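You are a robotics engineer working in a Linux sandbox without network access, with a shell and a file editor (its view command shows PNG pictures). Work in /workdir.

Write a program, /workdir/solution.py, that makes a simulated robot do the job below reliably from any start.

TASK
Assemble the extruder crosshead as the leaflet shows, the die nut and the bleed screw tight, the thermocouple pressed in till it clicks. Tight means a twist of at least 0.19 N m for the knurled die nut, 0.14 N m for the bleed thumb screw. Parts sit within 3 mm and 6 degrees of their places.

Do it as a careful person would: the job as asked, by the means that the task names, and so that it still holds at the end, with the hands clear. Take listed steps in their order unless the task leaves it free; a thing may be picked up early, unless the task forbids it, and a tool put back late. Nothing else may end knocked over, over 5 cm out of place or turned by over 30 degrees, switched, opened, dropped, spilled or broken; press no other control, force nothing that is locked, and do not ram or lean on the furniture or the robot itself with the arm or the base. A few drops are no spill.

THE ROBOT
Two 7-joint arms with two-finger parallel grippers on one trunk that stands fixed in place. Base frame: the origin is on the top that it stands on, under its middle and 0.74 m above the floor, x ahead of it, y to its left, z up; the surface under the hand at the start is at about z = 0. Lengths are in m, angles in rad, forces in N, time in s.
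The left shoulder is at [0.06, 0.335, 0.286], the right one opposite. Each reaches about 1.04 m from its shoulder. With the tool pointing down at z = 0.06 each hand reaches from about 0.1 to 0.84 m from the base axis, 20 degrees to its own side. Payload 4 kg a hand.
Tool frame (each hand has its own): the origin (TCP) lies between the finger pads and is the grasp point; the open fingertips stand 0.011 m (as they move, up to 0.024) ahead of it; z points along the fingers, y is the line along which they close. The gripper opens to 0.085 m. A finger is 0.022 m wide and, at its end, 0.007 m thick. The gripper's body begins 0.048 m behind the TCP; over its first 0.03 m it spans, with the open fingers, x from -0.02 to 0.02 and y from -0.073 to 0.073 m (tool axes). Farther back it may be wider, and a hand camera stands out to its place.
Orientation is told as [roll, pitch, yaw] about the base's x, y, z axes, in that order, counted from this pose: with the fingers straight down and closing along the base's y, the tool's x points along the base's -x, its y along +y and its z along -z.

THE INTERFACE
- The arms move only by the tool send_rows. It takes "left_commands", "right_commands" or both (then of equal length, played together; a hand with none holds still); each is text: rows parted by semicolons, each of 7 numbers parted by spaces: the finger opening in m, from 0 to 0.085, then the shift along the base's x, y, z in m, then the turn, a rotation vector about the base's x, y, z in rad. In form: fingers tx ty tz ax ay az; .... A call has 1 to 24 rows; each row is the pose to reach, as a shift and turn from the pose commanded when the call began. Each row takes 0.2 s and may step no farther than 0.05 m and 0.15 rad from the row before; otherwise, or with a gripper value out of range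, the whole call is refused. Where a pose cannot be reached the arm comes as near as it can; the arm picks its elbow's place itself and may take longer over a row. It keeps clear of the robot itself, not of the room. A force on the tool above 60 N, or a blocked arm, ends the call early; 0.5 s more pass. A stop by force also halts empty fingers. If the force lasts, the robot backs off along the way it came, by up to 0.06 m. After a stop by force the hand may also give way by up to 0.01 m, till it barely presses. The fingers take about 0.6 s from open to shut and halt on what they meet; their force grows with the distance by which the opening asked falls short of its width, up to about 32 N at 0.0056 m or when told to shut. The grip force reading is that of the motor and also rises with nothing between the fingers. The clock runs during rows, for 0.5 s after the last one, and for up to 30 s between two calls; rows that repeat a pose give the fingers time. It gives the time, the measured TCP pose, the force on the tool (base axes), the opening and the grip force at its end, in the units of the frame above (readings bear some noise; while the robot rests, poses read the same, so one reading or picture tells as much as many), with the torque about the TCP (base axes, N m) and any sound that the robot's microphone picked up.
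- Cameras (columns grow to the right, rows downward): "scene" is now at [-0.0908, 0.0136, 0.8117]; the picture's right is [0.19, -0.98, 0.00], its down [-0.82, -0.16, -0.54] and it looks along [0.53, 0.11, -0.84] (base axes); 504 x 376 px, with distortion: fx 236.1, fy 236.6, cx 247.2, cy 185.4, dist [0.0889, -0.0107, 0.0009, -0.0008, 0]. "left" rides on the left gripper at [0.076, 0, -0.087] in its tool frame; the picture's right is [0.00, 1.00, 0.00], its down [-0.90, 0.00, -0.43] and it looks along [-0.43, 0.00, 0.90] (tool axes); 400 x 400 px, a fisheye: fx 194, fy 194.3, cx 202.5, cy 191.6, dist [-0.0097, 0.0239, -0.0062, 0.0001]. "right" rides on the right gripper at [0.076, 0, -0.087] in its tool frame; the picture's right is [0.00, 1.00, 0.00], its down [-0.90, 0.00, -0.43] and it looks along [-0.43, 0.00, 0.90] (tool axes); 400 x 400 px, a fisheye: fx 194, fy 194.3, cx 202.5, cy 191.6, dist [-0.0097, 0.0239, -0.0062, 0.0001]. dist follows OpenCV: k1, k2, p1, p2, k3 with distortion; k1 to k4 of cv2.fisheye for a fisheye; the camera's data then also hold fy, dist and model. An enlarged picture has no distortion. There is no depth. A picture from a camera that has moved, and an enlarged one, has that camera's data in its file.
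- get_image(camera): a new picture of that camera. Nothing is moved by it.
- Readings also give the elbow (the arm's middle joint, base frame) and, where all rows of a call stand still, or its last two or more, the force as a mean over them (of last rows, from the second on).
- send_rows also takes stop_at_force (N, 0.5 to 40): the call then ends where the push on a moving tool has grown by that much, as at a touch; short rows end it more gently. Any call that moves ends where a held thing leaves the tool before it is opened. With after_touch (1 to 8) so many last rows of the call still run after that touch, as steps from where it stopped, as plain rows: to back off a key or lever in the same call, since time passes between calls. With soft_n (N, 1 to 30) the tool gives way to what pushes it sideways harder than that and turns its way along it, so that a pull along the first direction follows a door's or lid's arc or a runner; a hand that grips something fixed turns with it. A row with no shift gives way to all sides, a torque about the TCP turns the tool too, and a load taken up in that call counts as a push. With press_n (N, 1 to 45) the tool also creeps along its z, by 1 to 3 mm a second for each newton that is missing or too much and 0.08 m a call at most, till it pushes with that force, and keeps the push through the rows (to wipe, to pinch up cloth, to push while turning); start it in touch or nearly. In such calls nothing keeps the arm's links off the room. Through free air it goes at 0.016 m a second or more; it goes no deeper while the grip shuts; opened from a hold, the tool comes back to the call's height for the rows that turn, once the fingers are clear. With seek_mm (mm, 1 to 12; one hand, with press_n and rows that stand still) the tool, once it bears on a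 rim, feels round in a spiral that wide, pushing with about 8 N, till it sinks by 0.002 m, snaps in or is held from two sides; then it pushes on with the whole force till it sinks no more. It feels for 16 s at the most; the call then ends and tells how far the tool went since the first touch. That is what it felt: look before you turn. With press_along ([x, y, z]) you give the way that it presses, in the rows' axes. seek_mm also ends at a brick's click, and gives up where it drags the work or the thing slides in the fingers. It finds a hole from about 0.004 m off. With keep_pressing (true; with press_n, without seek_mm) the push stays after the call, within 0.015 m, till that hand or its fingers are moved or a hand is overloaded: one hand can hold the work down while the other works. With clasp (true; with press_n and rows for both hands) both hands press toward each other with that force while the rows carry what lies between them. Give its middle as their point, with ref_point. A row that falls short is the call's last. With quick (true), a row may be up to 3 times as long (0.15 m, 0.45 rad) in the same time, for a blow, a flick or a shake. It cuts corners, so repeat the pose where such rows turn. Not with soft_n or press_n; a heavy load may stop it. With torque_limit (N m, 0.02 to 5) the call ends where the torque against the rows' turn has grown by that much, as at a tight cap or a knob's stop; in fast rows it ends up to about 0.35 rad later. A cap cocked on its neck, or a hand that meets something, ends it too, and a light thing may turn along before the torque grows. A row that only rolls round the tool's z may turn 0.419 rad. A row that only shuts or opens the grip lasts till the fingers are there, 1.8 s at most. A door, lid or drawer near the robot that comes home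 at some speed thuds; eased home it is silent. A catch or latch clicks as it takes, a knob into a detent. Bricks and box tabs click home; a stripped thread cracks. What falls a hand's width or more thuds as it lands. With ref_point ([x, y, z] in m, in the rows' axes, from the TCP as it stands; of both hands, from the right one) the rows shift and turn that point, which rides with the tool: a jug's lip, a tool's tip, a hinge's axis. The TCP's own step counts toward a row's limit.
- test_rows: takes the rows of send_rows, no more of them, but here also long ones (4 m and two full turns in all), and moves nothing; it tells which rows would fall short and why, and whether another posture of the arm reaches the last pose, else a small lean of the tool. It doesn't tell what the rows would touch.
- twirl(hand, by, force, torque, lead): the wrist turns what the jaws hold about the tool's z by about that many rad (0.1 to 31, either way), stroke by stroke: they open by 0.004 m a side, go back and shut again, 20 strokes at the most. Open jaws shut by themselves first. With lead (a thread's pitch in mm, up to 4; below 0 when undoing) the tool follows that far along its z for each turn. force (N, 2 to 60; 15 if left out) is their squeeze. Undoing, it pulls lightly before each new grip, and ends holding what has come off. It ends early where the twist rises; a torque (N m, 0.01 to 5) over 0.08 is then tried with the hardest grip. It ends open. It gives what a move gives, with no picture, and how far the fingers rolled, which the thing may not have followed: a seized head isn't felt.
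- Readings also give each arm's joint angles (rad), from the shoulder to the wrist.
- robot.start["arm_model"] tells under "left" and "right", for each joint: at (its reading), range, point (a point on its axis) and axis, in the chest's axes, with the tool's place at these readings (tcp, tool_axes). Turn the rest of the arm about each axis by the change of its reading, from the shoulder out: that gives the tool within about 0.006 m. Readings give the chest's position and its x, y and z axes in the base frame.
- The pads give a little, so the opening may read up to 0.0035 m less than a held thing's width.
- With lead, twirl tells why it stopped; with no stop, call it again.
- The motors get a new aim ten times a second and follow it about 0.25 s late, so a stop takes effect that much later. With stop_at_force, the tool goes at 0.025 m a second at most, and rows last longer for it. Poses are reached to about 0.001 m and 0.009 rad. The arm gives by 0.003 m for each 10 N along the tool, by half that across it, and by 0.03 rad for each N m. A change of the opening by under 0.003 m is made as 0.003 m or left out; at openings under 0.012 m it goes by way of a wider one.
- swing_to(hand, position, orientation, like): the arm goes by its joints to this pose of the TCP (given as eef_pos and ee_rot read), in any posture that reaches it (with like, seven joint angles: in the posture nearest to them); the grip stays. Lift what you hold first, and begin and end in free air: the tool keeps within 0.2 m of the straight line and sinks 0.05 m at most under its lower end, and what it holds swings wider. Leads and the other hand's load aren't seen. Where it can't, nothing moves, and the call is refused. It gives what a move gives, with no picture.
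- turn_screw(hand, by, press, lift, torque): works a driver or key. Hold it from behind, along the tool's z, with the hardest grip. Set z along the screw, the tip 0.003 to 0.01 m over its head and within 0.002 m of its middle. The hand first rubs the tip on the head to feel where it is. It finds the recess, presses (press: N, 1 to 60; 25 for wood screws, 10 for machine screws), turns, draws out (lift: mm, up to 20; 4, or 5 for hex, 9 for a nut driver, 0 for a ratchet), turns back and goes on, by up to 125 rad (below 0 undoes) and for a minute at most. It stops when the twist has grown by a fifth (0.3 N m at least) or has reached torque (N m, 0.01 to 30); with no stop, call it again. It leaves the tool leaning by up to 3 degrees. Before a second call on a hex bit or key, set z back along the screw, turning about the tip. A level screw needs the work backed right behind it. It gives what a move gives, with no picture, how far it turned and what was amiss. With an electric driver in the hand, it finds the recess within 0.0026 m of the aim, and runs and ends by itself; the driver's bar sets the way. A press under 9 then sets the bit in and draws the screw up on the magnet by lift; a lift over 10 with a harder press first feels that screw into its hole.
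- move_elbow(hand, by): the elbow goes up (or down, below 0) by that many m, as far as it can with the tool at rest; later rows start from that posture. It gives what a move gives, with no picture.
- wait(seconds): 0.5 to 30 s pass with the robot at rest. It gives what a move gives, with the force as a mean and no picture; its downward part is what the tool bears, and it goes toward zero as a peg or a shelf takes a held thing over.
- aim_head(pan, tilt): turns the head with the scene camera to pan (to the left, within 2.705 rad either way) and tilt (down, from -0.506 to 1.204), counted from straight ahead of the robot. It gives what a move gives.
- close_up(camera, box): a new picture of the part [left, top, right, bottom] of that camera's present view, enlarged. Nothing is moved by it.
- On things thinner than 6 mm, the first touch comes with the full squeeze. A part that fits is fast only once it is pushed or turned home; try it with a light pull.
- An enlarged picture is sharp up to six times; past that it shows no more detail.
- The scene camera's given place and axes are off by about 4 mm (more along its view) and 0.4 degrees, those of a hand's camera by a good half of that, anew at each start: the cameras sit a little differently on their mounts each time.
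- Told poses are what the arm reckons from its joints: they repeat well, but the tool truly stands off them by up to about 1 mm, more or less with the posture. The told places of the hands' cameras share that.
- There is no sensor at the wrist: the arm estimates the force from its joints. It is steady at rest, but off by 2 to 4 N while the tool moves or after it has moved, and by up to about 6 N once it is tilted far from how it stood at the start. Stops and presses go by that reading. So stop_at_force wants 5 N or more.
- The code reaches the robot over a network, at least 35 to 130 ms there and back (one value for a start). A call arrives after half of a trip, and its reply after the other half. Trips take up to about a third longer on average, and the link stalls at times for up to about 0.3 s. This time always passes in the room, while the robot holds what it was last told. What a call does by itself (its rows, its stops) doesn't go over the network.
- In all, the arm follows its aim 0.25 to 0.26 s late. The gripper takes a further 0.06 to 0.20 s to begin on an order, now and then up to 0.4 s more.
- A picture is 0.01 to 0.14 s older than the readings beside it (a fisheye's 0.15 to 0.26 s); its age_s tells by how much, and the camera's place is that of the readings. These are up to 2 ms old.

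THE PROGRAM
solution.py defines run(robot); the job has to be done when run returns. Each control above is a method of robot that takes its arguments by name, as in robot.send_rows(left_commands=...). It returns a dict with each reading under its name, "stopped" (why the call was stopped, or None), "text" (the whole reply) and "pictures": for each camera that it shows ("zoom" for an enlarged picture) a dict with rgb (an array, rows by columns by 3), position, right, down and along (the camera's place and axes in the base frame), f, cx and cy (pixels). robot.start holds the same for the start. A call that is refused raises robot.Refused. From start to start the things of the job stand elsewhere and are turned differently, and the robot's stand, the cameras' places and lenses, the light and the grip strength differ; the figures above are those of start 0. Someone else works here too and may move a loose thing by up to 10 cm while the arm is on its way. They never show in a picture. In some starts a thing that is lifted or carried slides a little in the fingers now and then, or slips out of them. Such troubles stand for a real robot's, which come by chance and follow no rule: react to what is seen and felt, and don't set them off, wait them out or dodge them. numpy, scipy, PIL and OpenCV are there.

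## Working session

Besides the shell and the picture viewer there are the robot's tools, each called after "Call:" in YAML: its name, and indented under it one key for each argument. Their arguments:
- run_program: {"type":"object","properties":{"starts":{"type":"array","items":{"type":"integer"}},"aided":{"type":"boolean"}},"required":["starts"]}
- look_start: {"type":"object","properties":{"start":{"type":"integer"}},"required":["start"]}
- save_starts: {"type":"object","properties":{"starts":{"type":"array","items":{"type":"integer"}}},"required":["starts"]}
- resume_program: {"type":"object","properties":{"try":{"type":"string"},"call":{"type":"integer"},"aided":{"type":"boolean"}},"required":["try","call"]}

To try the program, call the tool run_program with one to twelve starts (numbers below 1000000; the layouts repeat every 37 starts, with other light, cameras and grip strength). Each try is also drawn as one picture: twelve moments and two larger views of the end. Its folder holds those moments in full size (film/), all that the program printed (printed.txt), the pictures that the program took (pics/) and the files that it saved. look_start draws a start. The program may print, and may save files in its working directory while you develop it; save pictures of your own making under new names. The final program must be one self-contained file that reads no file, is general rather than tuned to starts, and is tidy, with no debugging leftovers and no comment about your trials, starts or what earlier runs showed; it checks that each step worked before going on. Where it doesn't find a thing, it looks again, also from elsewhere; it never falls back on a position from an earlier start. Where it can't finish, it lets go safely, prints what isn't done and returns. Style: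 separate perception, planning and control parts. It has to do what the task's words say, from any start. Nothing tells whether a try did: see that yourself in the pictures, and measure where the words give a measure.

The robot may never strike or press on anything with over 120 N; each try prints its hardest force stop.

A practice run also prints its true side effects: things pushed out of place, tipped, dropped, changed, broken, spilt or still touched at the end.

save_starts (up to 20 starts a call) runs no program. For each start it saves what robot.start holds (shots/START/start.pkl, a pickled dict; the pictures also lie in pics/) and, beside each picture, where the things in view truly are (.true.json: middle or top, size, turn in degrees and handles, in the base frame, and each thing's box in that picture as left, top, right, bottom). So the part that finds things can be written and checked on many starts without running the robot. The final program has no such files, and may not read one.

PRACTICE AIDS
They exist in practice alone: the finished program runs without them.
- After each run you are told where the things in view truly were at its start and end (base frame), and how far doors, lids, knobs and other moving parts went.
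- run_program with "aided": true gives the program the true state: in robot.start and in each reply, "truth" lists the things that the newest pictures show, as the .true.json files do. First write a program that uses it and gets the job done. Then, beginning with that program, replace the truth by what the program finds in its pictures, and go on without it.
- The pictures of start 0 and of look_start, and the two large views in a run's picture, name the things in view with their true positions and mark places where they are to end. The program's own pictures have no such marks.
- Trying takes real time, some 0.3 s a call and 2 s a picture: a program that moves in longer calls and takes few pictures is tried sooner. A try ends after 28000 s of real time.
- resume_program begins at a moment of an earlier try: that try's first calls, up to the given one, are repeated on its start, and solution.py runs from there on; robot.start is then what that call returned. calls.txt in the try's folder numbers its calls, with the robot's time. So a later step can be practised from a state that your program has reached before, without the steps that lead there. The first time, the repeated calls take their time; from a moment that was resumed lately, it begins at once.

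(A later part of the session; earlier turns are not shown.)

```bash
cd /workdir; ls; wc -l src/*.py; cat dev/build.sh; ls runs | tail -20
```

```text
__pycache__
dev
pics
runs
shots
solution.py
src
src_v1
src_v2
src_v3
src_v4
src_v5
start0
   123 src/p0_base.py
   220 src/p1_shapes.py
   177 src/p1b_models.py
   155 src/p1c_robot.py
   168 src/p2_view.py
   188 src/p3_match.py
   273 src/p4_scene.py
   375 src/p5_plan.py
   125 src/p6_planner.py
   441 src/p7_control.py
   122 src/p8_lookout.py
   128 src/p9_job.py
  2495 total
#!/bin/bash
# build.sh [dev files...] : solution.py = src + dev files
cd /workdir; cat src/p*.py > solution.py; for f in "$@"; do cat dev/$f >> solution.py; done; python3 -m py_compile solution.py && wc -l solution.py
012_start6
012_start7
013_start12
013_start13
013_start14
013_start18
013_start21
013_start29
013_start3
013_start4
014_start15
014_start28
014_start33
014_start35
014_start36
014_start40
014_start49
014_start50
014_start51
014_start58
```

```bash
cd /workdir; cat src/p7_control.py
```

```text
# ======================================================================================
# Control: the robot's moves and readings
# ======================================================================================

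class Rig:
    """The robot's controls, with its latest readings."""

    def __init__(self, robot):
        self.robot, self.readings = robot, dict(robot.start)
        self.lenses = dict(robot.start["pictures"])
        self.arms = {hand: Arm(robot.start["arm_model"][hand], np.array(robot.start["chest position"]))
                     for hand in HANDS}
        self.asked = {hand: WIDEST for hand in HANDS}
        self.mounts = {camera: np.eye(4) for camera in self.lenses}
        self.clicks = 0     # how many have been heard

    def call(self, name, **arguments):
        try:
            reply = getattr(self.robot, name)(**arguments)
        except self.robot.Refused as refusal:
            raise Refusal(f"{name} was refused: {refusal}") from refusal
        self.readings.update(reply)
        self.clicks += any(line.startswith("heard") and ("snap" in line or "click" in line)
                           for line in reply["text"].splitlines())
        return reply

    @property
    def joints(self):
        return {hand: np.array(self.readings[f"{hand}_joint angles"]) for hand in HANDS}

    def tool(self, hand):
        axes = Rotation.from_euler("xyz", self.readings[f"{hand}_ee_rot"]).as_matrix() @ FINGERS_DOWN
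        return frame(self.readings[f"{hand}_eef_pos"], axes)

    def width(self, hand):
        return self.readings[f"{hand}_width"]

    def bodies(self):
        """The robot as it stands."""
        arms = (self.arms[hand].bodies(self.joints[hand], self.width(hand), self.tool(hand)) for hand in HANDS)
        return [TRUNK, *chain(*arms)]

    def send(self, hand, steps, **options):
        """Sends rows, given as shifts and turns, with the opening last asked."""
        rows = "; ".join(" ".join(f"{value:.5f}" for value in (self.asked[hand], *step)) for step in steps)
        return self.call("send_rows", **{f"{hand}_commands": rows}, **options)

    def move(self, hand, *poses, stride=0.025, rest=0, **options):
        """Takes the tool straight through the poses, then rests for so many rows."""
        path = [self.tool(hand)]
        for pose in poses:
            start, change = path[-1], change_between(path[-1], pose)
            count = int(max(np.linalg.norm(change[:3]) / stride, np.linalg.norm(change[3:]) / 0.13)) + 1
            path += [changed(start, change * (k + 1) / count) for k in range(count)]
        path += path[-1:] * rest
        for k in range(0, len(path) - 1, 24):
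            reply = self.send(hand, [change_between(path[k], pose) for pose in path[k + 1:k + 25]], **options)
            if reply["stopped"]:
                break
        return reply

    def glide(self, hand, *poses, near=8 * MM, **options):
        """A move through free air, which has to end near its aim."""
        stopped = self.move(hand, *poses, **options)["stopped"]
        if stopped:
            raise Trouble(f"the {hand} hand was stopped: {stopped}")
        if not alike(self.tool(hand), poses[-1], near, 10 * near):
            raise Trouble(f"the {hand} hand fell short of its aim")

    def stay(self, hand, rows, **options):
        return self.send(hand, np.zeros((rows, 6)), **options)

    def fingers(self, hand, opening):
        self.asked[hand] = opening
        self.stay(hand, 2)

    def twirl(self, hand, **arguments):
        reply = self.call("twirl", hand=hand, **arguments)
        self.asked[hand] = min(self.width(hand), WIDEST)
        return reply

    def swing(self, hand, joints):
        """Takes the arm straight through its joints to a posture; whether the robot agreed to."""
        pose = self.arms[hand].tool_pose(joints)
        angles = Rotation.from_matrix(pose[:3, :3] @ FINGERS_DOWN).as_euler("xyz")
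        try:
            reply = self.call("swing_to", hand=hand, position=pose[:3, 3].tolist(), orientation=angles.tolist(),
                              like=joints.tolist())
        except Refusal:
            return False
        if reply["stopped"]:
            raise Trouble(f"the {hand} arm was stopped on its way: {reply['stopped']}")
        return True

    def camera(self, name):
        """A view with that camera's lens and its present place, but no fresh picture."""
        view = View(self.lenses[name], self.mounts[name], self.bodies())
        if name in HANDS:
            view.pose = self.tool(name) @ HAND_CAMERA @ self.mounts[name]
        return view

    def aim_head(self, target):
        """Turns the head toward a point, and gives its whole view."""
        x, y, z = target - self.camera("scene").eye
        self.call("aim_head", pan=float(np.arctan2(y, x)), tilt=float(min(np.arctan2(-z, np.hypot(x, y)), 1.2)))
        self.call("wait", seconds=0.5)
        self.lenses["scene"] = self.call("get_image", camera="scene")["pictures"]["scene"]
        return self.camera("scene")

    def close_up(self, name, target, span):
        """An enlarged picture that is about `span` wide at the target."""
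        camera = self.camera(name)
        half = np.clip(span / camera.pixel_size(target) / 2, camera.size[0] / 12, camera.size[0] / 3)
        half = half * camera.size / camera.size[0]
        middle = np.clip(camera.project(target), half, camera.size - half)
        box = np.r_[middle - half, middle + half].round().astype(int).tolist()
        return View(self.call("close_up", camera=name, box=box)["pictures"]["zoom"], self.mounts[name], camera.robot)


class Pilot:
    """Takes the arms from place to place along planned routes."""

    def __init__(self, rig, planner):
        self.rig, self.planner = rig, planner
        self.at_work = HANDS[0]     # the hand that was last sent somewhere

    def travel(self, hand, goal, load=()):
        """Brings an arm into a posture; `load` are points of what it holds, in the tool frame."""
        rig, arm = self.rig, self.rig.arms[hand]
        points = np.vstack([hand_points(round(rig.width(hand) / MM)), *load])
        lowest = placed(rig.tool(hand), points)[:, 2].min()
        if lowest < TALLEST:
            rig.glide(hand, shifted(rig.tool(hand), (TALLEST + 0.03 - lowest) * EZ))
        for _ in range(4):
            start = rig.joints[hand]
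            if np.abs(goal - start).max() < 0.3 and alike(arm.tool_pose(goal), arm.tool_pose(start), 0.025, 0.05):
                return
            route = self.planner.space(hand, rig.joints[other(hand)]).route(start, goal, points)
            if not route:
                self.planner.dead_ends[hand] += [start, goal]
                raise Trouble(f"the {hand} arm has no clear way")
            for posture in (piece for a, b in zip([start, *route], route) for piece in arm.strides(a, b)):
                if not self.swing(hand, posture):
                    break
        raise Trouble(f"the {hand} arm does not take the posture planned for it")

    def swing(self, hand, posture):
        """Takes an arm straight through its joints; whether it came near the posture. A swing that the
        robot refuses is halved, and a short one is driven in rows."""
        rig, start = self.rig, self.rig.joints[hand]
        if not rig.swing(hand, posture):
            if np.abs(posture - start).max() > 0.35:
                return self.swing(hand, (start + posture) / 2) and self.swing(hand, posture)
            rig.glide(hand, *map(rig.arms[hand].tool_pose, ((start + posture) / 2, posture)), near=0.02)
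        return np.abs(posture - rig.joints[hand]).max() < 0.3

    def park(self, *hands):
        for hand in hands:
            self.travel(hand, self.planner.parked(hand, self.rig.joints))

    def go_to(self, hand, posture, tool, opening, load=()):
        """Brings a hand to rest at a tool pose and opening, with the other arm out of the way."""
        self.park(other(hand))
        self.at_work = hand
        self.travel(hand, posture, load)
        self.rig.asked[hand] = opening
        self.rig.glide(hand, tool, rest=3)

    @contextmanager
    def down_at(self, hand, stop):
        """However the work at a stop ends, the hand goes back up as high as its hover."""
        try:
            yield
        except Trouble:
            self.planner.shunned.append(stop.tool)
            raise
        finally:
            self.rise(hand, stop)

    def rise(self, hand, stop):
        for _ in range(3):
            tool = self.rig.tool(hand)
            height = (stop.hover - tool)[:3, 3] @ stop.way
            steps = (shifted(tool, share * height * stop.way) for share in (0.05, 0.15, 1))
            if not self.rig.move(hand, *steps, rest=2)["stopped"]:
                return
        raise Trouble(f"the {hand} hand does not come up freely")


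# ======================================================================================
# Control: handling the parts
# ======================================================================================

OVER_HEAD = 22 * MM * EZ    # from the grip on a screw or nut to where the pads are clear of it


@dataclass(eq=False)
class Hold:
    """A part in a hand."""
    hand: str
    kind: Kind
    grip: Grip

    def part(self, tool):
        return Part(self.kind.shape, tool @ inverse(self.grip.pose), self.kind, quality=1.0)


class Handler:
    """Takes parts up, sets them down, and fits and fastens them, by sight and by touch."""

    def __init__(self, rig, pilot, planner, scene):
        self.rig, self.pilot, self.planner, self.scene, self.hold = rig, pilot, planner, scene, None

    def take(self, part, leg):
        """Grips a loose part and lifts it to the hover."""
        rig, hand, grip = self.rig, leg.hand, leg.grip
        part, pick = self.approach(part, leg)
        with self.pilot.down_at(hand, pick):
            rig.glide(hand, shifted(pick.tool, 0.045 * pick.way), rest=2)
            tool = grip.tool_at(self.pinpoint(hand, part), pick.tool)
            rig.move(hand, shifted(tool, 0.035 * pick.way), tool, stop_at_force=10)
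            if not alike(tool, rig.tool(hand), 2.5 * MM, 0.1):
                raise Trouble(f"the fingers met something on their way to the {part.kind.name}")
            rig.fingers(hand, 0)
            width = rig.width(hand)
            if not (3 * MM if grip.rough else grip.width - 2.5 * MM) < width < grip.width + 2.5 * MM:
                self.scene.disown(part)
                rig.fingers(hand, grip.opening(TAKING_GAP) * MM)
                raise Trouble(f"the fingers shut to {width / MM:.1f} mm on the {part.kind.name}")
            self.scene.loose.remove(part)
            self.hold = Hold(hand, part.kind, grip)

    def approach(self, part, leg):
        """Brings the open hand over a part; gives the part as it is seen from there, and the stop for it."""
        rig, hand, opening = self.rig, leg.hand, leg.grip.opening(TAKING_GAP) * MM
        self.pilot.go_to(hand, leg.pick.joints, leg.pick.hover, opening)
        part = self.scene.sighted(rig.close_up(hand, part.middle, 0.3), part)
        station = replace(self.planner.at_part(part, rig.joints), leeway=MM)
        picks = station.handiest(hand, leg.grip, rig.joints[hand], 4)
        if not picks:
            raise Trouble(f"the {part.kind.name} lies otherwise than it seemed from afar")
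        self.pilot.go_to(hand, picks[0].joints, picks[0].hover, opening)
        return part, picks[0]

    def pinpoint(self, hand, part):
        """A part as it is measured from just over it; it has to be where it was thought to be."""
        found, support = self.scene.measure(self.rig.close_up(hand, part.middle, 0.04 + 2 * part.shape.radius), part)
        if support < 0.3:
            self.scene.disown(part)
            raise Trouble(f"the {part.kind.name} is not where it was thought to be")
        if not found.resembles(part, 5 * MM):
            self.scene.exchange(part, found)
            raise Trouble(f"the {part.kind.name} lies otherwise than it seemed")
        return found

    def holding(self):
        """Whether the part that was taken is still between the fingers."""
        if self.hold and self.rig.width(self.hold.hand) < 2 * MM:
            self.hold = None
        return bool(self.hold)

    def regard(self):
        """Measures how the held part sits in the fingers; gives the view and the part."""
        rig, hold = self.rig, self.hold
        if not self.holding():
            raise Trouble("the part has slipped out of the fingers")
        tool = rig.tool(hold.hand)
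        part = hold.part(tool)
        view = rig.close_up(hold.hand, (part.middle + part.pose[:3, 3]) / 2, 0.1 + 1.5 * part.shape.radius)
        part, support = measure_held(view, part, tool, hold.grip.width, self.scene.fixed())
        if support < 0.25:
            raise Trouble(f"the {hold.kind.name} does not sit in the fingers as it was taken")
        hold.grip = Grip(inverse(part.pose) @ tool, hold.grip.width)
        return view, part

    def carry_to(self, station):
        """Brings the held part to the hover of a station, and gives the stop there."""
        hand, kind, grip = self.hold.hand, self.hold.kind, self.hold.grip
        stops = replace(station, leeway=3 * MM).handiest(hand, grip, self.rig.joints[hand])
        if not stops:
            raise Trouble(f"the {kind.name} cannot be put down as it sits in the fingers")
        self.pilot.go_to(hand, stops[0].joints, stops[0].hover, 0, local(grip.pose, kind.shape.skin(6 * MM)))
        return stops[0]

    def release(self):
        self.rig.fingers(self.hold.hand, self.hold.grip.opening(LEAVING_GAP) * MM)
        self.hold = None

    def set_down(self, station):
        """Leaves the held part at a rest on the bench."""
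        rig, hold = self.rig, self.hold
        stop = self.carry_to(station)
        if not hold.grip.rough:
            with suppress(Trouble):
                self.regard()
                if not alike(hold.grip.tool_at(station.part, stop.tool), stop.tool, 0.02, 0.1):
                    stop = self.carry_to(station)
        if not self.holding():
            raise Trouble(f"the {hold.kind.name} has slipped out of the fingers")
        with self.pilot.down_at(hold.hand, stop):
            tool = hold.grip.tool_at(station.part, stop.tool)
            if not alike(tool, stop.tool, 0.02, 0.1):
                tool = stop.tool
            rig.glide(hold.hand, shifted(tool, 0.04 * stop.way))
            rig.move(hold.hand, shifted(tool, 5 * MM * stop.way), shifted(tool, -8 * MM * EZ), stop_at_force=6)
            part = hold.part(rig.tool(hold.hand))
            astray = (part.middle - station.part.middle) * (1, 1, 0)
            self.scene.loose.append(part.moved(shifted(station.part.pose, astray)))
            self.release()

    def put_aside(self):
        """Sets down whatever is still held, on any free place."""
        if self.holding():
            rests = self.planner.at_rests(self.hold.kind, self.planner.spaces(self.rig.joints))
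            for rest in sorted(rests, key=lambda rest: rest.leaning(self.hold.grip).min()):
                with suppress(Trouble):
                    self.set_down(rest)
                if not self.holding():
                    return
            self.let_go()

    def let_go(self):
        """Lowers the held part onto whatever is under it."""
        hand, tool = self.hold.hand, self.rig.tool(self.hold.hand)
        self.rig.move(hand, shifted(tool, -tool[2, 3] * EZ), stop_at_force=6)
        self.release()
        self.rig.glide(hand, tool)

    def insert(self, seat, station):
        """Leaves the held part in its seat."""
        for _ in range(3):
            stop = self.carry_to(station)
            with self.pilot.down_at(self.hold.hand, stop):
                home = self.lower(seat, stop)
                if home is not None:
                    self.feel_home(seat, home)
                    return self.release()
        raise Trouble(f"the {seat.kind.name} keeps shifting in the fingers")

    def aim(self, seat):
        """The tool's pose that has the held part at home, as both look from here."""
        view, part = self.regard()
        crosshead = measure_crosshead(view, self.scene.crosshead, [part, *self.scene.fitted.values()])
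        return self.hold.grip.tool_at(seat.part(crosshead), self.rig.tool(self.hold.hand))

    def lower(self, seat, stop):
        """Lowers the held part till it bears. Gives the tool's pose that has it at home, or None
        if it has shifted too far in the fingers for this stop."""
        for ups, rest in (((seat.clear + 7,), 2), ((seat.clear + 5, -6), 0)):
            home = self.aim(seat)
            if not alike(home, stop.tool, 8 * MM, 0.07):
                return None
            self.rig.move(self.hold.hand, *(shifted(home, up * MM * EZ) for up in ups), rest=rest, stop_at_force=8)
        return home

    def feel_home(self, seat, home):
        """Checks that the lowered part has gone in. One that bears on a rim is pushed a little harder,
        and then feels round for its hole."""
        rig, hand = self.rig, self.hold.hand

        def stands_high(height):
            if not self.holding():
                raise Trouble("the part has slipped out of the fingers")
            return (rig.tool(hand) - home)[2, 3] > height * MM

        if stands_high(seat.thread + 2.5):
            rig.move(hand, shifted(home, -6 * MM * EZ), stop_at_force=14)
        if stands_high(seat.thread + 2.5):
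            rig.stay(hand, 3, press_n=10, seek_mm=4, press_along=[0, 0, -1])
        if stands_high((seat.thread + seat.mouth) / 2 + 1):
            raise Trouble(f"the {seat.kind.name} does not go in")

    def seated(self, hand, seat):
        """The part at a seat, and its height over home, as a hand's camera shows them."""
        view = self.rig.close_up(hand, seat.part(self.scene.crosshead).middle + 0.01 * EZ, 0.15)
        part, height = self.scene.seated(view, seat)
        if not part:
            raise Trouble(f"the {seat.kind.name} is not to be seen at its seat")
        return part, height

    def click_in(self, seat):
        """Pushes on a part with shut fingers; whether it clicked."""
        rig, grip, before = self.rig, pushing_grip(seat.kind), self.rig.clicks
        hand, stop, _ = self.planner.from_above(self.scene.fitted[seat], grip, rig.joints)
        self.pilot.go_to(hand, stop.joints, stop.hover, 0)
        tool = grip.tool_at(upright(self.seated(hand, seat)[0]), stop.tool)
        with self.pilot.down_at(hand, stop):
            rig.glide(hand, shifted(tool, 8 * MM * EZ))
            rig.move(hand, shifted(tool, -10 * MM * EZ), stop_at_force=8)
            for force in (seat.push, 1.4 * seat.push, 1.8 * seat.push):
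                if rig.clicks == before:
                    rig.stay(hand, 8, press_n=force)
        return rig.clicks > before

    def screw_in(self, seat):
        """Turns a part down its thread for as long as the arm's posture allows; whether it is tight."""
        rig, grip, heights, stalls = self.rig, turning_grip(seat.kind), [], 0
        hand, stop, stroke = self.planner.from_above(self.scene.fitted[seat], grip, rig.joints, STROKES)
        self.pilot.go_to(hand, stop.joints, stop.hover, grip.opening(TAKING_GAP) * MM)
        space = self.planner.space(hand, rig.joints[other(hand)], self.scene.fitted[seat])
        four_turns = round(4 * np.pi / stroke)
        with self.pilot.down_at(hand, stop):
            rig.glide(hand, shifted(stop.tool, OVER_HEAD), rest=2)
            while True:
                part, height = self.seated(hand, seat)
                heights.append(height)
                tool = grip.tool_at(upright(part), stop.tool)
                if stalls > 1 and height < 2.5 * MM:
                    return True
                if stalls > 1 or (len(heights) > four_turns and heights[-1 - four_turns] - height < MM):
                    self.unscrew(hand, seat, tool, height, stroke)
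                    raise Trouble(f"the {seat.kind.name} stays {height / MM:.1f} mm above its seat")
                if not space.rolls(rig.joints[hand], shifted(tool, OVER_HEAD), stroke, 8 * MM)[0]:
                    return False
                rolled, stalled = self.turn_once(hand, seat, tool, stroke)
                stalls = stalled * (1 + stalls * (rolled < 0.3))

    def turn_once(self, hand, seat, tool, stroke):
        """One stroke of the wrist, from over a part and back there; how far it rolled, and whether it
        stalled. A stroke below zero undoes the part."""
        rig, wound = self.rig, tool @ frame(axes=turn(EZ, -stroke))
        rig.glide(hand, shifted(wound, OVER_HEAD))
        rig.move(hand, wound, stop_at_force=10)
        if not alike(wound, rig.tool(hand), 4 * MM, 0.1):
            raise Trouble(f"the fingers met something on their way to the {seat.kind.name}")
        twist, lead = (seat.twist, seat.lead) if stroke > 0 else (1.5 * seat.twist, -seat.lead)
        reply = rig.twirl(hand, by=float(2 * stroke), force=15, torque=twist, lead=lead)
        if stroke < 0:
            rig.fingers(hand, turning_grip(seat.kind).opening(TAKING_GAP) * MM)
        rig.glide(hand, shifted(rig.tool(hand), OVER_HEAD), shifted(tool, OVER_HEAD), rest=1)
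        return reply["fingers rolled"], "twist" in (reply["stopped"] or "")

    def unscrew(self, hand, seat, tool, height, stroke):
        """Backs a part off its thread, and counts it as loose again."""
        left = max(seat.thread - height / MM, 0)
        for risen in np.arange(0, left + seat.lead, seat.lead * stroke / np.pi):
            self.turn_once(hand, seat, shifted(tool, min(risen, left) * MM * EZ), -stroke)
        self.scene.loose.append(self.seated(hand, seat)[0])
        del self.scene.fitted[seat]
```

```bash
cd /workdir; cat src/p9_job.py
```

```text
# ======================================================================================
# The job: the leaflet's steps
# ======================================================================================

ATTEMPTS = 16


class Job:
    """Does the steps in their order, each until it is seen, heard or felt to be done."""

    def __init__(self, rig, scene):
        self.rig, self.scene = rig, scene
        self.planner = Planner(rig.arms, scene)
        self.pilot = Pilot(rig, self.planner)
        self.lookout = Lookout(rig, self.pilot, self.planner, scene)
        self.handler = Handler(rig, self.pilot, self.planner, scene)

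    def prepare(self):
        for _ in range(3):
            try:
                self.lookout.begin()
                return self.lookout.survey()
            except Trouble as trouble:
                print(f"Looking over the bench: {trouble}.")
        raise Trouble("the bench could not be measured")

    def complete(self, seat):
        self.planner.shunned.clear()
        self.planner.dead_ends.clear()
        patience = ATTEMPTS
        while patience > 0:
            patience -= 1
            try:
                if seat not in self.scene.fitted:
                    self.advance(seat)
                if seat in self.scene.fitted and self.fasten(seat):
                    return
            except Trouble as trouble:
                print(f"Fitting the {seat.kind.name}: {trouble}.")
                patience -= 4 * isinstance(trouble, Lost)
                with suppress(Trouble):
                    self.recover(seat)
        raise Trouble(f"the {seat.kind.name} could not be fitted")

    def advance(self, seat):
        """Takes a part one leg of the way to its seat."""
        self.handler.put_aside()
        part, leg = self.next_leg(seat)
        self.handler.take(part, leg)
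        if not leg.grip.rough:
            self.handler.regard()
        if leg.target.enclosed:
            self.handler.insert(seat, leg.target)
            self.confirm(seat)
        else:
            self.handler.set_down(leg.target)

    def next_leg(self, seat):
        """A part to take next and its leg: toward the seat, or else to where there is more room."""
        parts = self.lookout.find(seat.kind)
        if not parts:
            raise Lost("it is nowhere to be seen")
        parts.sort(key=lambda part: level_distance(part.middle, self.scene.crosshead.middle))
        for part in parts:
            if leg := self.planner.leg(part, seat, self.rig.joints):
                return part, leg
        for part in parts:
            if clearing := self.planner.clearing(part, seat, self.rig.joints):
                return clearing
        for part in parts:
            self.scene.loose.remove(part)
        self.lookout.look_at(parts[0].middle)
        raise Trouble("no way was found to grip it where it seems to lie")

    def confirm(self, seat, least=0.4):
        """Counts a part as fitted if it is seen at its seat; else it is loose again, or lost."""
        hand, target, astray = self.pilot.at_work, seat.part(self.scene.crosshead).middle + 0.01 * EZ, []
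        self.scene.fitted.pop(seat, None)
        for view in chain([self.rig.close_up(hand, target, 0.15)], self.lookout.views_round(hand, target, 0.2, 0.15)):
            part, height = self.scene.seated(view, seat, least)
            if height < (seat.thread + 2) * MM:
                self.scene.fitted[seat] = part
                return
            astray += [part] * bool(part)
        self.scene.loose += astray[1:2]
        raise Trouble("it does not sit in its place")

    def fasten(self, seat):
        """Does what a fitted part still needs; whether it is fast."""
        if seat.twist:
            return self.handler.screw_in(seat)
        return not seat.push or self.rig.clicks or self.handler.click_in(seat)

    def recover(self, seat):
        """Empties the hand, and looks for a part that went astray: at its seat and under the hand."""
        under = self.rig.tool(self.pilot.at_work)[:3, 3] * (1, 1, 0) + 0.02 * EZ
        self.handler.put_aside()
        at_seat = level_distance(under, seat.part(self.scene.crosshead).middle) < 0.04
        if seat in self.scene.fitted or (at_seat and seat.kind in self.scene.missing()):
            with suppress(Trouble):
                self.confirm(seat, 0.4 if seat in self.scene.fitted else 0.62)
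        if seat.kind in self.scene.missing():
            self.lookout.look_at(under)

    def leave(self):
        """Lets go of what is held and takes the hands clear."""
        with suppress(Trouble):
            self.handler.put_aside()
        for hand in (self.pilot.at_work, other(self.pilot.at_work)):
            with suppress(Trouble):
                self.pilot.park(hand)


def run(robot):
    rig, job, steps = Rig(robot), None, list(SEATS)
    try:
        job = Job(rig, find_bench(rig))
        job.prepare()
        while steps:
            job.complete(steps[0])
            steps.pop(0)
    except Trouble as trouble:
        print(f"Stopped: {trouble}. Not done: {', '.join(seat.kind.name for seat in steps)}.")
    finally:
        if job:
            job.leave()
```

```bash
cd /workdir; cat dev/ed.py; cat dev/logx.py; awk 'length>120 {print FILENAME": "FNR": "length}' src/*.py
```

```text
def sub(p,a,b,n=1):
    s=open(p).read(); assert s.count(a)>=1,(p,a); open(p,'w').write(s.replace(a,b,n))
def between(p,a,b,new):
    s=open(p).read(); i=s.index(a); j=s.index(b,i) if b else len(s); open(p,'w').write(s[:i]+new+s[j:])
P0,P1,M,R,P2,P3,P4,P5,P6,P7,P8,P9=['/workdir/src/'+f+'.py' for f in 'p0_base p1_shapes p1b_models p1c_robot p2_view p3_match p4_scene p5_plan p6_planner p7_control p8_lookout p9_job'.split()]


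# ---- dev logging
import time, pickle, traceback, resource
np.set_printoptions(precision=4,suppress=True,linewidth=200)
if 'REPLAY' not in globals():
    LOG=open('log.txt','w'); REC=open('replies.pkl','wb')
    def log(*a,_p=print): _p(*a,file=LOG,flush=True)
else: REC=None
_call=Rig.call; NC=[0]
def _slim(r):
    r=dict(r)
    if r.get('pictures'): r['pictures']={k:{a:b for a,b in p.items() if a!='rgb'} for k,p in r['pictures'].items()}
    return r
_init=Rig.__init__
def _init2(self,robot):
    if REC: pickle.dump(('start',{},_slim(robot.start)),REC); REC.flush()
    _init(self,robot)
Rig.__init__=_init2
def _logged(self,name,**k):
    h=k.get('hand') or ('left' if 'left_commands' in k else 'right' if 'right_commands' in k else None)
    opts={a:b for a,b in k.items() if a not in('left_commands','right_commands','hand','position','orientation','like')}
    NC[0]+=1
    try: r=_call(self,name,**k)
    except Refusal as e:
        if REC: pickle.dump((name,k,str(e)),REC); REC.flush()
        NC[0]-=1; log('  #%d'%NC[0],name,h,'REFUSED',e,self.joints[h].round(2) if h else '',np.round(k.get('like',0),2)); raise
    if REC: pickle.dump((name,k,_slim(r)),REC); REC.flush()
    if h:
        extra=np.round(self.joints[h]-k['like'],2) if 'like' in k else self.joints[h].round(2)
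        log('  #%d'%NC[0],'%.1f'%r['time_s'],name,h[0],opts or '',(self.tool(h)[:3,3]*1000).round(1),'w%.1f'%(self.width(h)*1000),'F',np.round(self.readings[h+'_wrist_force'],1),'q',extra)
        known=('time_s','left_','right_','chest','head','left j','right j')
        for l in r['text'].split('\n'):
            if l.strip() and not l.startswith(known): log('      |',l[:200])
    else: log('  #%d'%NC[0],name,opts)
    return r
Rig.call=_logged
def show(p): return '%s%s t%d q%.2f'%(p.kind.name.split()[-1][:4],(p.middle*1000).round().astype(int),np.degrees(np.arccos(np.clip(p.axis[2],-1,1))),p.quality)
_update=Scene.update
def _update2(self,view):
    a=list(self.loose); t=time.process_time(); _update(self,view)
    log('    update %.1fs'%(time.process_time()-t),'-',[show(p) for p in a if p not in self.loose],'+',[show(p) for p in self.loose if p not in a])
Scene.update=_update2
_cal=calibrate
def calibrate(c,v):
    r=_cal(c,v); log('CAL',r[0].pose[:2,3],np.degrees(np.arctan2(r[0].pose[1,0],r[0].pose[0,0])).round(2),'was',c.pose[:2,3],{h:(len(v[h]),(m[:3,3]*1000).round(1),np.degrees(Rotation.from_matrix(m[:3,:3]).as_rotvec()).round(2)) for h,m in r[1].items()},r[2]); return r
_hm=head_mount
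def head_mount(v,b):
    m=_hm(v,b); log('HEAD',(m[:3,3]*1000).round(1),np.degrees(Rotation.from_matrix(m[:3,:3]).as_rotvec()).round(2)); return m
def usage(): return 'cpu %.0fs mem %dMB'%(time.process_time(),resource.getrusage(resource.RUSAGE_SELF).ru_maxrss/1024)
def pd(a,b): d=inverse(a)@b; return '%s/%s'%((d[:3,3]*1000).round(1),np.degrees(Rotation.from_matrix(d[:3,:3]).as_rotvec()).round(1))
def wrap(owner,name,post=None,pre=None):
    f=globals()[name] if owner is None else getattr(owner,name)
    def g(*a,**k):
        if pre: log(pre(*a,**k))
        t=time.process_time(); r=f(*a,**k)
        if post: log('   ',name,'%.1fs'%(time.process_time()-t),post(r,*a,**k))
        return r
    if owner is None: globals()[name]=g
    else: setattr(owner,name,g)
def gs(g): return 'pitch %.0f w%.0f lvl %.0f'%(np.degrees(np.arccos(np.clip(-g.pose[2,2],-1,1))),g.width*1000,(g.pose[2,3]+tip_reach(g.width)*g.pose[2,2])*1000)
def ls(l): return l and '%s %s lean %.0f cost %.1f to %s'%(l.hand,gs(l.grip),np.degrees(np.arccos(min(1,-l.pick.tool[2,2]))),l.cost,'seat' if l.target.enclosed else show(l.target.part))
wrap(None,'measure_held',lambda r,v,p,tool,w,s:'%s sup %.2f'%(pd(tool,r[0].pose@inverse(p.pose)@tool),r[1]))
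wrap(None,'measure_crosshead',lambda r,v,c,s:pd(c.pose,r.pose))
wrap(None,'measure_seated',lambda r,v,p,s,h:'%s %s sup %.2f'%(p.kind.name,pd(p.pose,r[0].pose),r[1]))
wrap(Scene,'measure',lambda r,s,v,p:'%s %s sup %.2f'%(show(r[0]),pd(p.pose,r[0].pose),r[1]))
wrap(Planner,'leg',lambda r,s,p,seat,j:'%s %s'%(show(p),ls(r)))
wrap(Handler,'lower',lambda r,s,seat,stop:'%s %s'%(seat.kind.name,None if r is None else ((s.rig.tool(s.hold.hand)-r)[:3,3]*1000).round(1)))
wrap(Planner,'clearing',lambda r,s,p,seat,j:r and '%s %s rough %s'%(show(r[0]),ls(r[1]),r[1].grip.rough))
wrap(Job,'complete',pre=lambda s,seat:'===== %s #%d %s'%(seat.kind.name,NC[0],usage()))
_print=print
def print(*a): log('PRINT',*a); _print('#%d'%NC[0],*a)
_run=run
def run(robot):
    try: _run(robot)
    except Exception: log(traceback.format_exc()); _print(traceback.format_exc()[-200:])
    _print(usage())
def dump_state(job):
    sc,h=job.scene,job.handler.hold
    pickle.dump(dict(X=sc.crosshead.pose,L=sc.leaflet and sc.leaflet.pose,seen=sc.seen,mounts=job.rig.mounts,loose=[(KINDS.index(p.kind),p.pose,p.grain,p.quality,p.floor) for p in sc.loose],
        fitted=[(SEATS.index(s),p.pose) for s,p in sc.fitted.items()],hold=h and (h.hand,KINDS.index(h.kind),h.grip.pose,h.grip.width)),open('state_%d.pkl'%NC[0],'wb'))
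JOB=[]; _ji=Job.__init__
def _ji2(s,*a): _ji(s,*a); JOB.append(s)
Job.__init__=_ji2
_cu=Rig.close_up
def _cu2(s,*a):
    v=_cu(s,*a)
    if REC and JOB: dump_state(JOB[0])
    return v
Rig.close_up=_cu2
src/p4_scene.py: 18: 122
src/p4_scene.py: 172: 121
src/p5_plan.py: 196: 121
src/p6_planner.py: 34: 121
```

```bash
cd /workdir; cat src/p6_planner.py src/p8_lookout.py
```

```text
@dataclass(eq=False)
class Outlook:
    """A place for a hand's camera."""
    camera: np.ndarray
    joints: np.ndarray
    cost: float


class Planner:
    """Plans for either hand in the scene as it is known, with the other hand parked."""

    def __init__(self, arms, scene):
        self.arms, self.scene = arms, scene
        self.shunned = []                   # the tool poses at which something went wrong
        self.dead_ends = defaultdict(list)  # for each hand, the postures to which no way was found
        self.stands = [TRUNK, *(arm.column for arm in arms.values())]

    def space(self, hand, other_joints, without=None):
        other_arm = self.arms[other(hand)].bodies(other_joints, WIDEST)
        return Space(self.arms[hand], self.scene.things(without), self.scene.bulky(), other_arm,
                     self.shunned, self.dead_ends[hand])

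    def parked(self, hand, joints):
        """A high posture out of the head's view. It leans away from a seat that is close by, or else
        outward once the other arm has been short of room."""
        arm = self.arms[hand]
        side, roll = np.sign(arm.shoulder[1]), np.clip(joints[hand][6], -2.8, 2.8)
        x, y = min(((seat.part(self.scene.crosshead).middle - arm.shoulder)[:2] for seat in SEATS), key=np.linalg.norm)
        away = [(np.arctan2(y, x), -0.45, side * 1.5)] if np.hypot(x, y) < 0.17 else []
        leans = (0.4, 0.1, -0.3) if self.dead_ends[other(hand)] else (-0.3, 0.1)
        shoulders = away + [(side * bearing, lean, 0) for bearing in (0.7, 0.35, 0, -0.3) for lean in leans]
        choice = np.array([(bearing * arm.axes[0, 2], lean, twist * arm.axes[2, 2], 1 - lean * (not twist), 0, 1.5, roll)
                           for bearing, lean, twist in shoulders])
        rooms = Space(arm, [], self.scene.bulky(), [], berth=0.04).whole_room(choice, hand_points(85))
        return choice[rooms.round(3).argmax()]

    def spaces(self, joints, without=None):
        return {hand: self.space(hand, self.parked(other(hand), joints), without) for hand in HANDS}

    def at_part(self, part, joints):
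        """The station at which a loose part is taken."""
        in_hole = part.axis[2] > 0.9 and self.scene.sunk(part) > 2 * MM
        return Station(part, self.spaces(joints, part), TAKING_GAP, enclosed=in_hole)

    def at_seat(self, seat, spaces):
        part = seat.part(self.scene.crosshead)
        return Station(part, spaces, LEAVING_GAP, max(seat.clear * MM + 0.03, 0.1 - part.pose[2, 3]), enclosed=True)

    def at_rests(self, kind, spaces, without=None):
        """Stations at which a part may be set down on the bench."""
        poses = [frame(spot, turn(EZ, yaw)) @ rest for spot in self.free_spots(without) for rest in kind.steady_rests()
                 for yaw in np.radians(range(0, 360, 360 if kind.round and abs(rest[2, 2]) > 0.99 else 45))]
        return [Station(Part(kind.shape, pose, kind), spaces, TAKING_GAP) for pose in poses]

    def free_spots(self, without):
        """A few places on the bench, seen to be empty, that suit both hands."""
        spots = self.scene.places()[self.scene.seen]
        room = Obstacles([*self.scene.screens(without), *self.stands]).distance(spots + 0.02 * EZ, 0.12)
        stretch = np.array([np.linalg.norm((spots - arm.shoulder)[:, :2], axis=1) for arm in self.arms.values()])
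        merit = 2 * room - (np.abs(stretch - 0.47) - 0.08).clip(0).sum(0) - 0.5 * (spots[:, 0] < 0.1)
        merit[(room < 0.05) | (self.scene.inset(spots) < 0.08)] = -np.inf
        chosen = []
        while len(chosen) < 3 and np.isfinite(merit.max()):
            chosen.append(spots[merit.argmax()])
            merit[np.linalg.norm(spots - chosen[-1], axis=1) < 0.12] = -np.inf
        return chosen

    def leg(self, part, seat, joints):
        """The next leg that brings a part toward its seat, or None."""
        source = self.at_part(part, joints)
        rests = lru_cache(lambda: self.at_rests(part.kind, source.spaces, part))
        return first_leg(source, self.at_seat(seat, source.spaces), rests, joints)

    def shifting(self, part, joints):
        """A leg that takes a part to a free place as it lies, if need be with a rough grip; or None."""
        source, rough = self.at_part(part, joints), pinches(part)
        if not source.usable(joints, rough):
            return None
        rest = shifted(part.pose, -np.r_[part.middle[:2], part.lowest])
        places = (replace(part, pose=frame(spot, turn(EZ, yaw)) @ rest, floor=0.0)
                  for spot in self.free_spots(None) for yaw in np.radians(range(0, 360, 45)))
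        legs = (best_leg(source, Station(place, source.spaces, TAKING_GAP), joints, 3, rough) for place in places)
        return min(islice(filter(None, legs), 6), key=lambda leg: leg.cost, default=None)

    def clearing(self, part, seat, joints):
        """For a part that has no way to its seat: it or a part in its way, and a leg to a free place; or None."""
        station = self.at_seat(seat, self.spaces(joints, part))
        crowded = (part if station.usable(joints) else station.part).middle
        for near in sorted(self.scene.loose, key=lambda near: level_distance(near.middle, crowded)):
            if level_distance(near.middle, crowded) < 0.13 and (leg := self.shifting(near, joints)):
                return near, leg
        return None

    def from_above(self, part, grip, joints, strokes=(0.0,)):
        """The best hand and stop for a grip on a part at its seat, and the first of some strokes by
        which there is room to roll the tool."""
        for stroke in strokes:
            station = Station(part, self.spaces(joints, part), TAKING_GAP, 0.09, True, stroke)
            ways = [(hand, stop, stroke) for hand in HANDS for stop in station.stops(hand, grip)]
            if ways:
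                return min(ways, key=lambda way: way[1].cost + effort(joints[way[0]], way[1].joints))
        raise Trouble(f"neither hand can get over the {part.kind.name}")

    def outlooks(self, hand, target, distance, joints):
        """Places from which a hand's camera has a clear sight of a point, the handiest first."""
        arm, space = self.arms[hand], self.spaces(joints)[hand]
        cameras = []
        for bearing, dip in product(np.radians(range(0, 360, 20)), np.radians((85, 65, 50, 35))):
            along = np.array([np.cos(dip) * np.cos(bearing), np.cos(dip) * np.sin(bearing), -np.sin(dip)])
            right = np.array([-np.sin(bearing), np.cos(bearing), 0])
            cameras.append(frame(target - distance * along, np.c_[right, np.cross(along, right), along]))
        tools = np.array(cameras) @ inverse(HAND_CAMERA)
        numbers, postures, costs = space.reaching(tools)
        costs = costs + effort(joints[hand], postures) + 2 * (0.9 + np.array(cameras)[numbers, 2, 2]).clip(0)
        points = placed(tools, hand_points(85))
        free = (space.room(points).min(1) > 20 * MM) & (points[..., 2].min(1) > 0.11)
        screens = [*self.scene.bulky(), *self.stands]
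        around = target + 0.025 * np.array([EX, -EX, EY, -EY, EZ])
        for k in np.argsort(costs):
            if free[numbers[k]]:
                free[numbers[k]], camera = False, cameras[numbers[k]]
                if not any(body.hides(around, camera[:3, 3]).any() for body in screens):
                    yield Outlook(camera, arm.follow(postures[k], tools[numbers[k]])[0][0], costs[k])


# ======================================================================================
# The job: looking over the bench
# ======================================================================================

def find_bench(rig):
    """The scene with the crosshead roughly placed; the head looks round if it is not in view."""
    view = rig.camera("scene")
    for target in ((0.3, 0, 0), (0.3, 0.3, 0), (0.3, -0.3, 0), (0.7, 0, 0), None):
        crosshead = find_crosshead(view)
        if crosshead:
            return Scene(crosshead)
        if target:
            view = rig.aim_head(np.array(target))
    raise Trouble("the crosshead is not to be seen")


class Lookout:
    """Takes the pictures that keep the scene up to date."""

    def __init__(self, rig, pilot, planner, scene):
        self.rig, self.pilot, self.planner, self.scene = rig, pilot, planner, scene

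    def begin(self):
        """Places the leaflet and the crosshead, and with the crosshead finds how the cameras sit."""
        rig, scene = self.rig, self.scene
        self.pilot.park(*HANDS)
        self.place_leaflet(rig.aim_head(scene.crosshead.middle))
        views = {hand: taken for hand in HANDS
                 if (taken := list(self.views_round(hand, scene.crosshead.middle, 0.26, 0.28)))}
        if not views:
            raise Trouble("neither hand can get a view of the crosshead")
        scene.crosshead, mounts, support = calibrate(scene.crosshead, views)
        if support < 0.5:
            raise Trouble("the crosshead does not look as expected")
        self.pilot.park(*HANDS)
        view = rig.close_up("scene", (scene.crosshead.middle + scene.rack.middle) / 2, 0.7)
        rig.mounts.update(mounts, scene=head_mount(view, [scene.crosshead, scene.rack]))

    def place_leaflet(self, view):
        scene = self.scene
        near = scene.leaflet.pose if scene.leaflet else scene.crosshead.pose @ frame((0, 0.29, 0))
        match = find_leaflet(view, near, [scene.crosshead, scene.rack, scene.wall])
        if match.quality > 0.5:
            scene.leaflet = match.body

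    def views_round(self, hand, target, distance, span):
        """Close-ups of a place from up to three sides."""
        views = []
        for _ in range(3):
            outlooks = (outlook for outlook in self.planner.outlooks(hand, target, distance, self.rig.joints)
                        if all(angle_between(outlook.camera[:3, 0], view.pose[:3, 0]) > 1.5 for view in views))
            if not self.stand_at(hand, outlooks):
                return
            views.append(self.rig.close_up(hand, target, span))
            yield views[-1]

    def stand_at(self, hand, outlooks):
        """Takes a hand to the first of some outlooks that it can get to."""
        for outlook in islice(outlooks, 4):
            with suppress(Trouble):
                self.pilot.go_to(hand, outlook.joints, outlook.camera @ inverse(HAND_CAMERA), WIDEST)
                return True
        return False

    def survey(self):
        """Looks over the bench with the head, until nothing is missing."""
        rig, scene = self.rig, self.scene
        self.pilot.park(*HANDS)
        self.place_leaflet(rig.aim_head(scene.crosshead.middle))
        todo, scene.seen[:] = scene.clear_in(rig.camera("scene")), False
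        places = scene.places()
        while todo.any() and (scene.missing() or scene.remoteness()[todo].min() < 1):
            first = places[todo][scene.remoteness()[todo].argmin()]
            target = places[todo & (np.linalg.norm(places - first, axis=1) < 0.2)].mean(0) + 0.03 * EZ
            scene.update(rig.close_up("scene", target, 0.48))
            todo &= ~scene.seen & (np.linalg.norm(places - first, axis=1) > 0.05)

    def search(self, kinds, looks):
        """Looks with the hands where nothing has looked yet, while one of some kinds is missing."""
        scene, places = self.scene, self.scene.places()
        taken = Obstacles([scene.crosshead, *scene.barred(), *self.planner.stands])
        todo = taken.distance(places + 5 * MM * EZ, 0.01) > 0
        for _ in range(looks):
            todo &= ~scene.seen
            if not todo.any() or not set(kinds) & set(scene.missing()):
                return
            around = np.linalg.norm(places[todo, None] - places[todo], axis=2) < 0.1
            target = places[todo][(around @ np.exp(-scene.remoteness()[todo] ** 4 / 2)).argmax()]
            self.look_at(target + 0.03 * EZ)
            todo &= np.linalg.norm(places - target, axis=1) > 0.05

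    def look_at(self, target):
        """Looks at a place from above with whichever hand is handier."""
        joints = self.rig.joints
        choices = [(hand, list(islice(self.planner.outlooks(hand, target, 0.3, joints), 4))) for hand in HANDS]
        for hand, outlooks in sorted(choices, key=lambda choice: choice[1][0].cost if choice[1] else np.inf):
            if self.stand_at(hand, outlooks):
                return self.scene.update(self.rig.close_up(hand, target, 0.36))

    def look_on_crosshead(self):
        """Looks for loose parts on top of the crosshead, where they are not sought otherwise."""
        self.scene.levels = LOW_LEVELS + HIGH_LEVELS
        self.look_at(self.scene.crosshead.middle + 0.03 * EZ)
        self.scene.levels = LOW_LEVELS

    def find(self, kind):
        """The loose parts of a kind; if none is known, it looks ever more thoroughly."""
        scene = self.scene
        if not scene.found(kind):
            scene.forget_doubtful()
            self.survey()
            self.search([kind], 10)
        if not scene.found(kind):
            self.look_on_crosshead()
        if not scene.found(kind):
            scene.forget_doubtful()
            scene.mistaken.clear()
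            scene.seen[:] = False
            self.search([kind], 25)
        return scene.found(kind)
```

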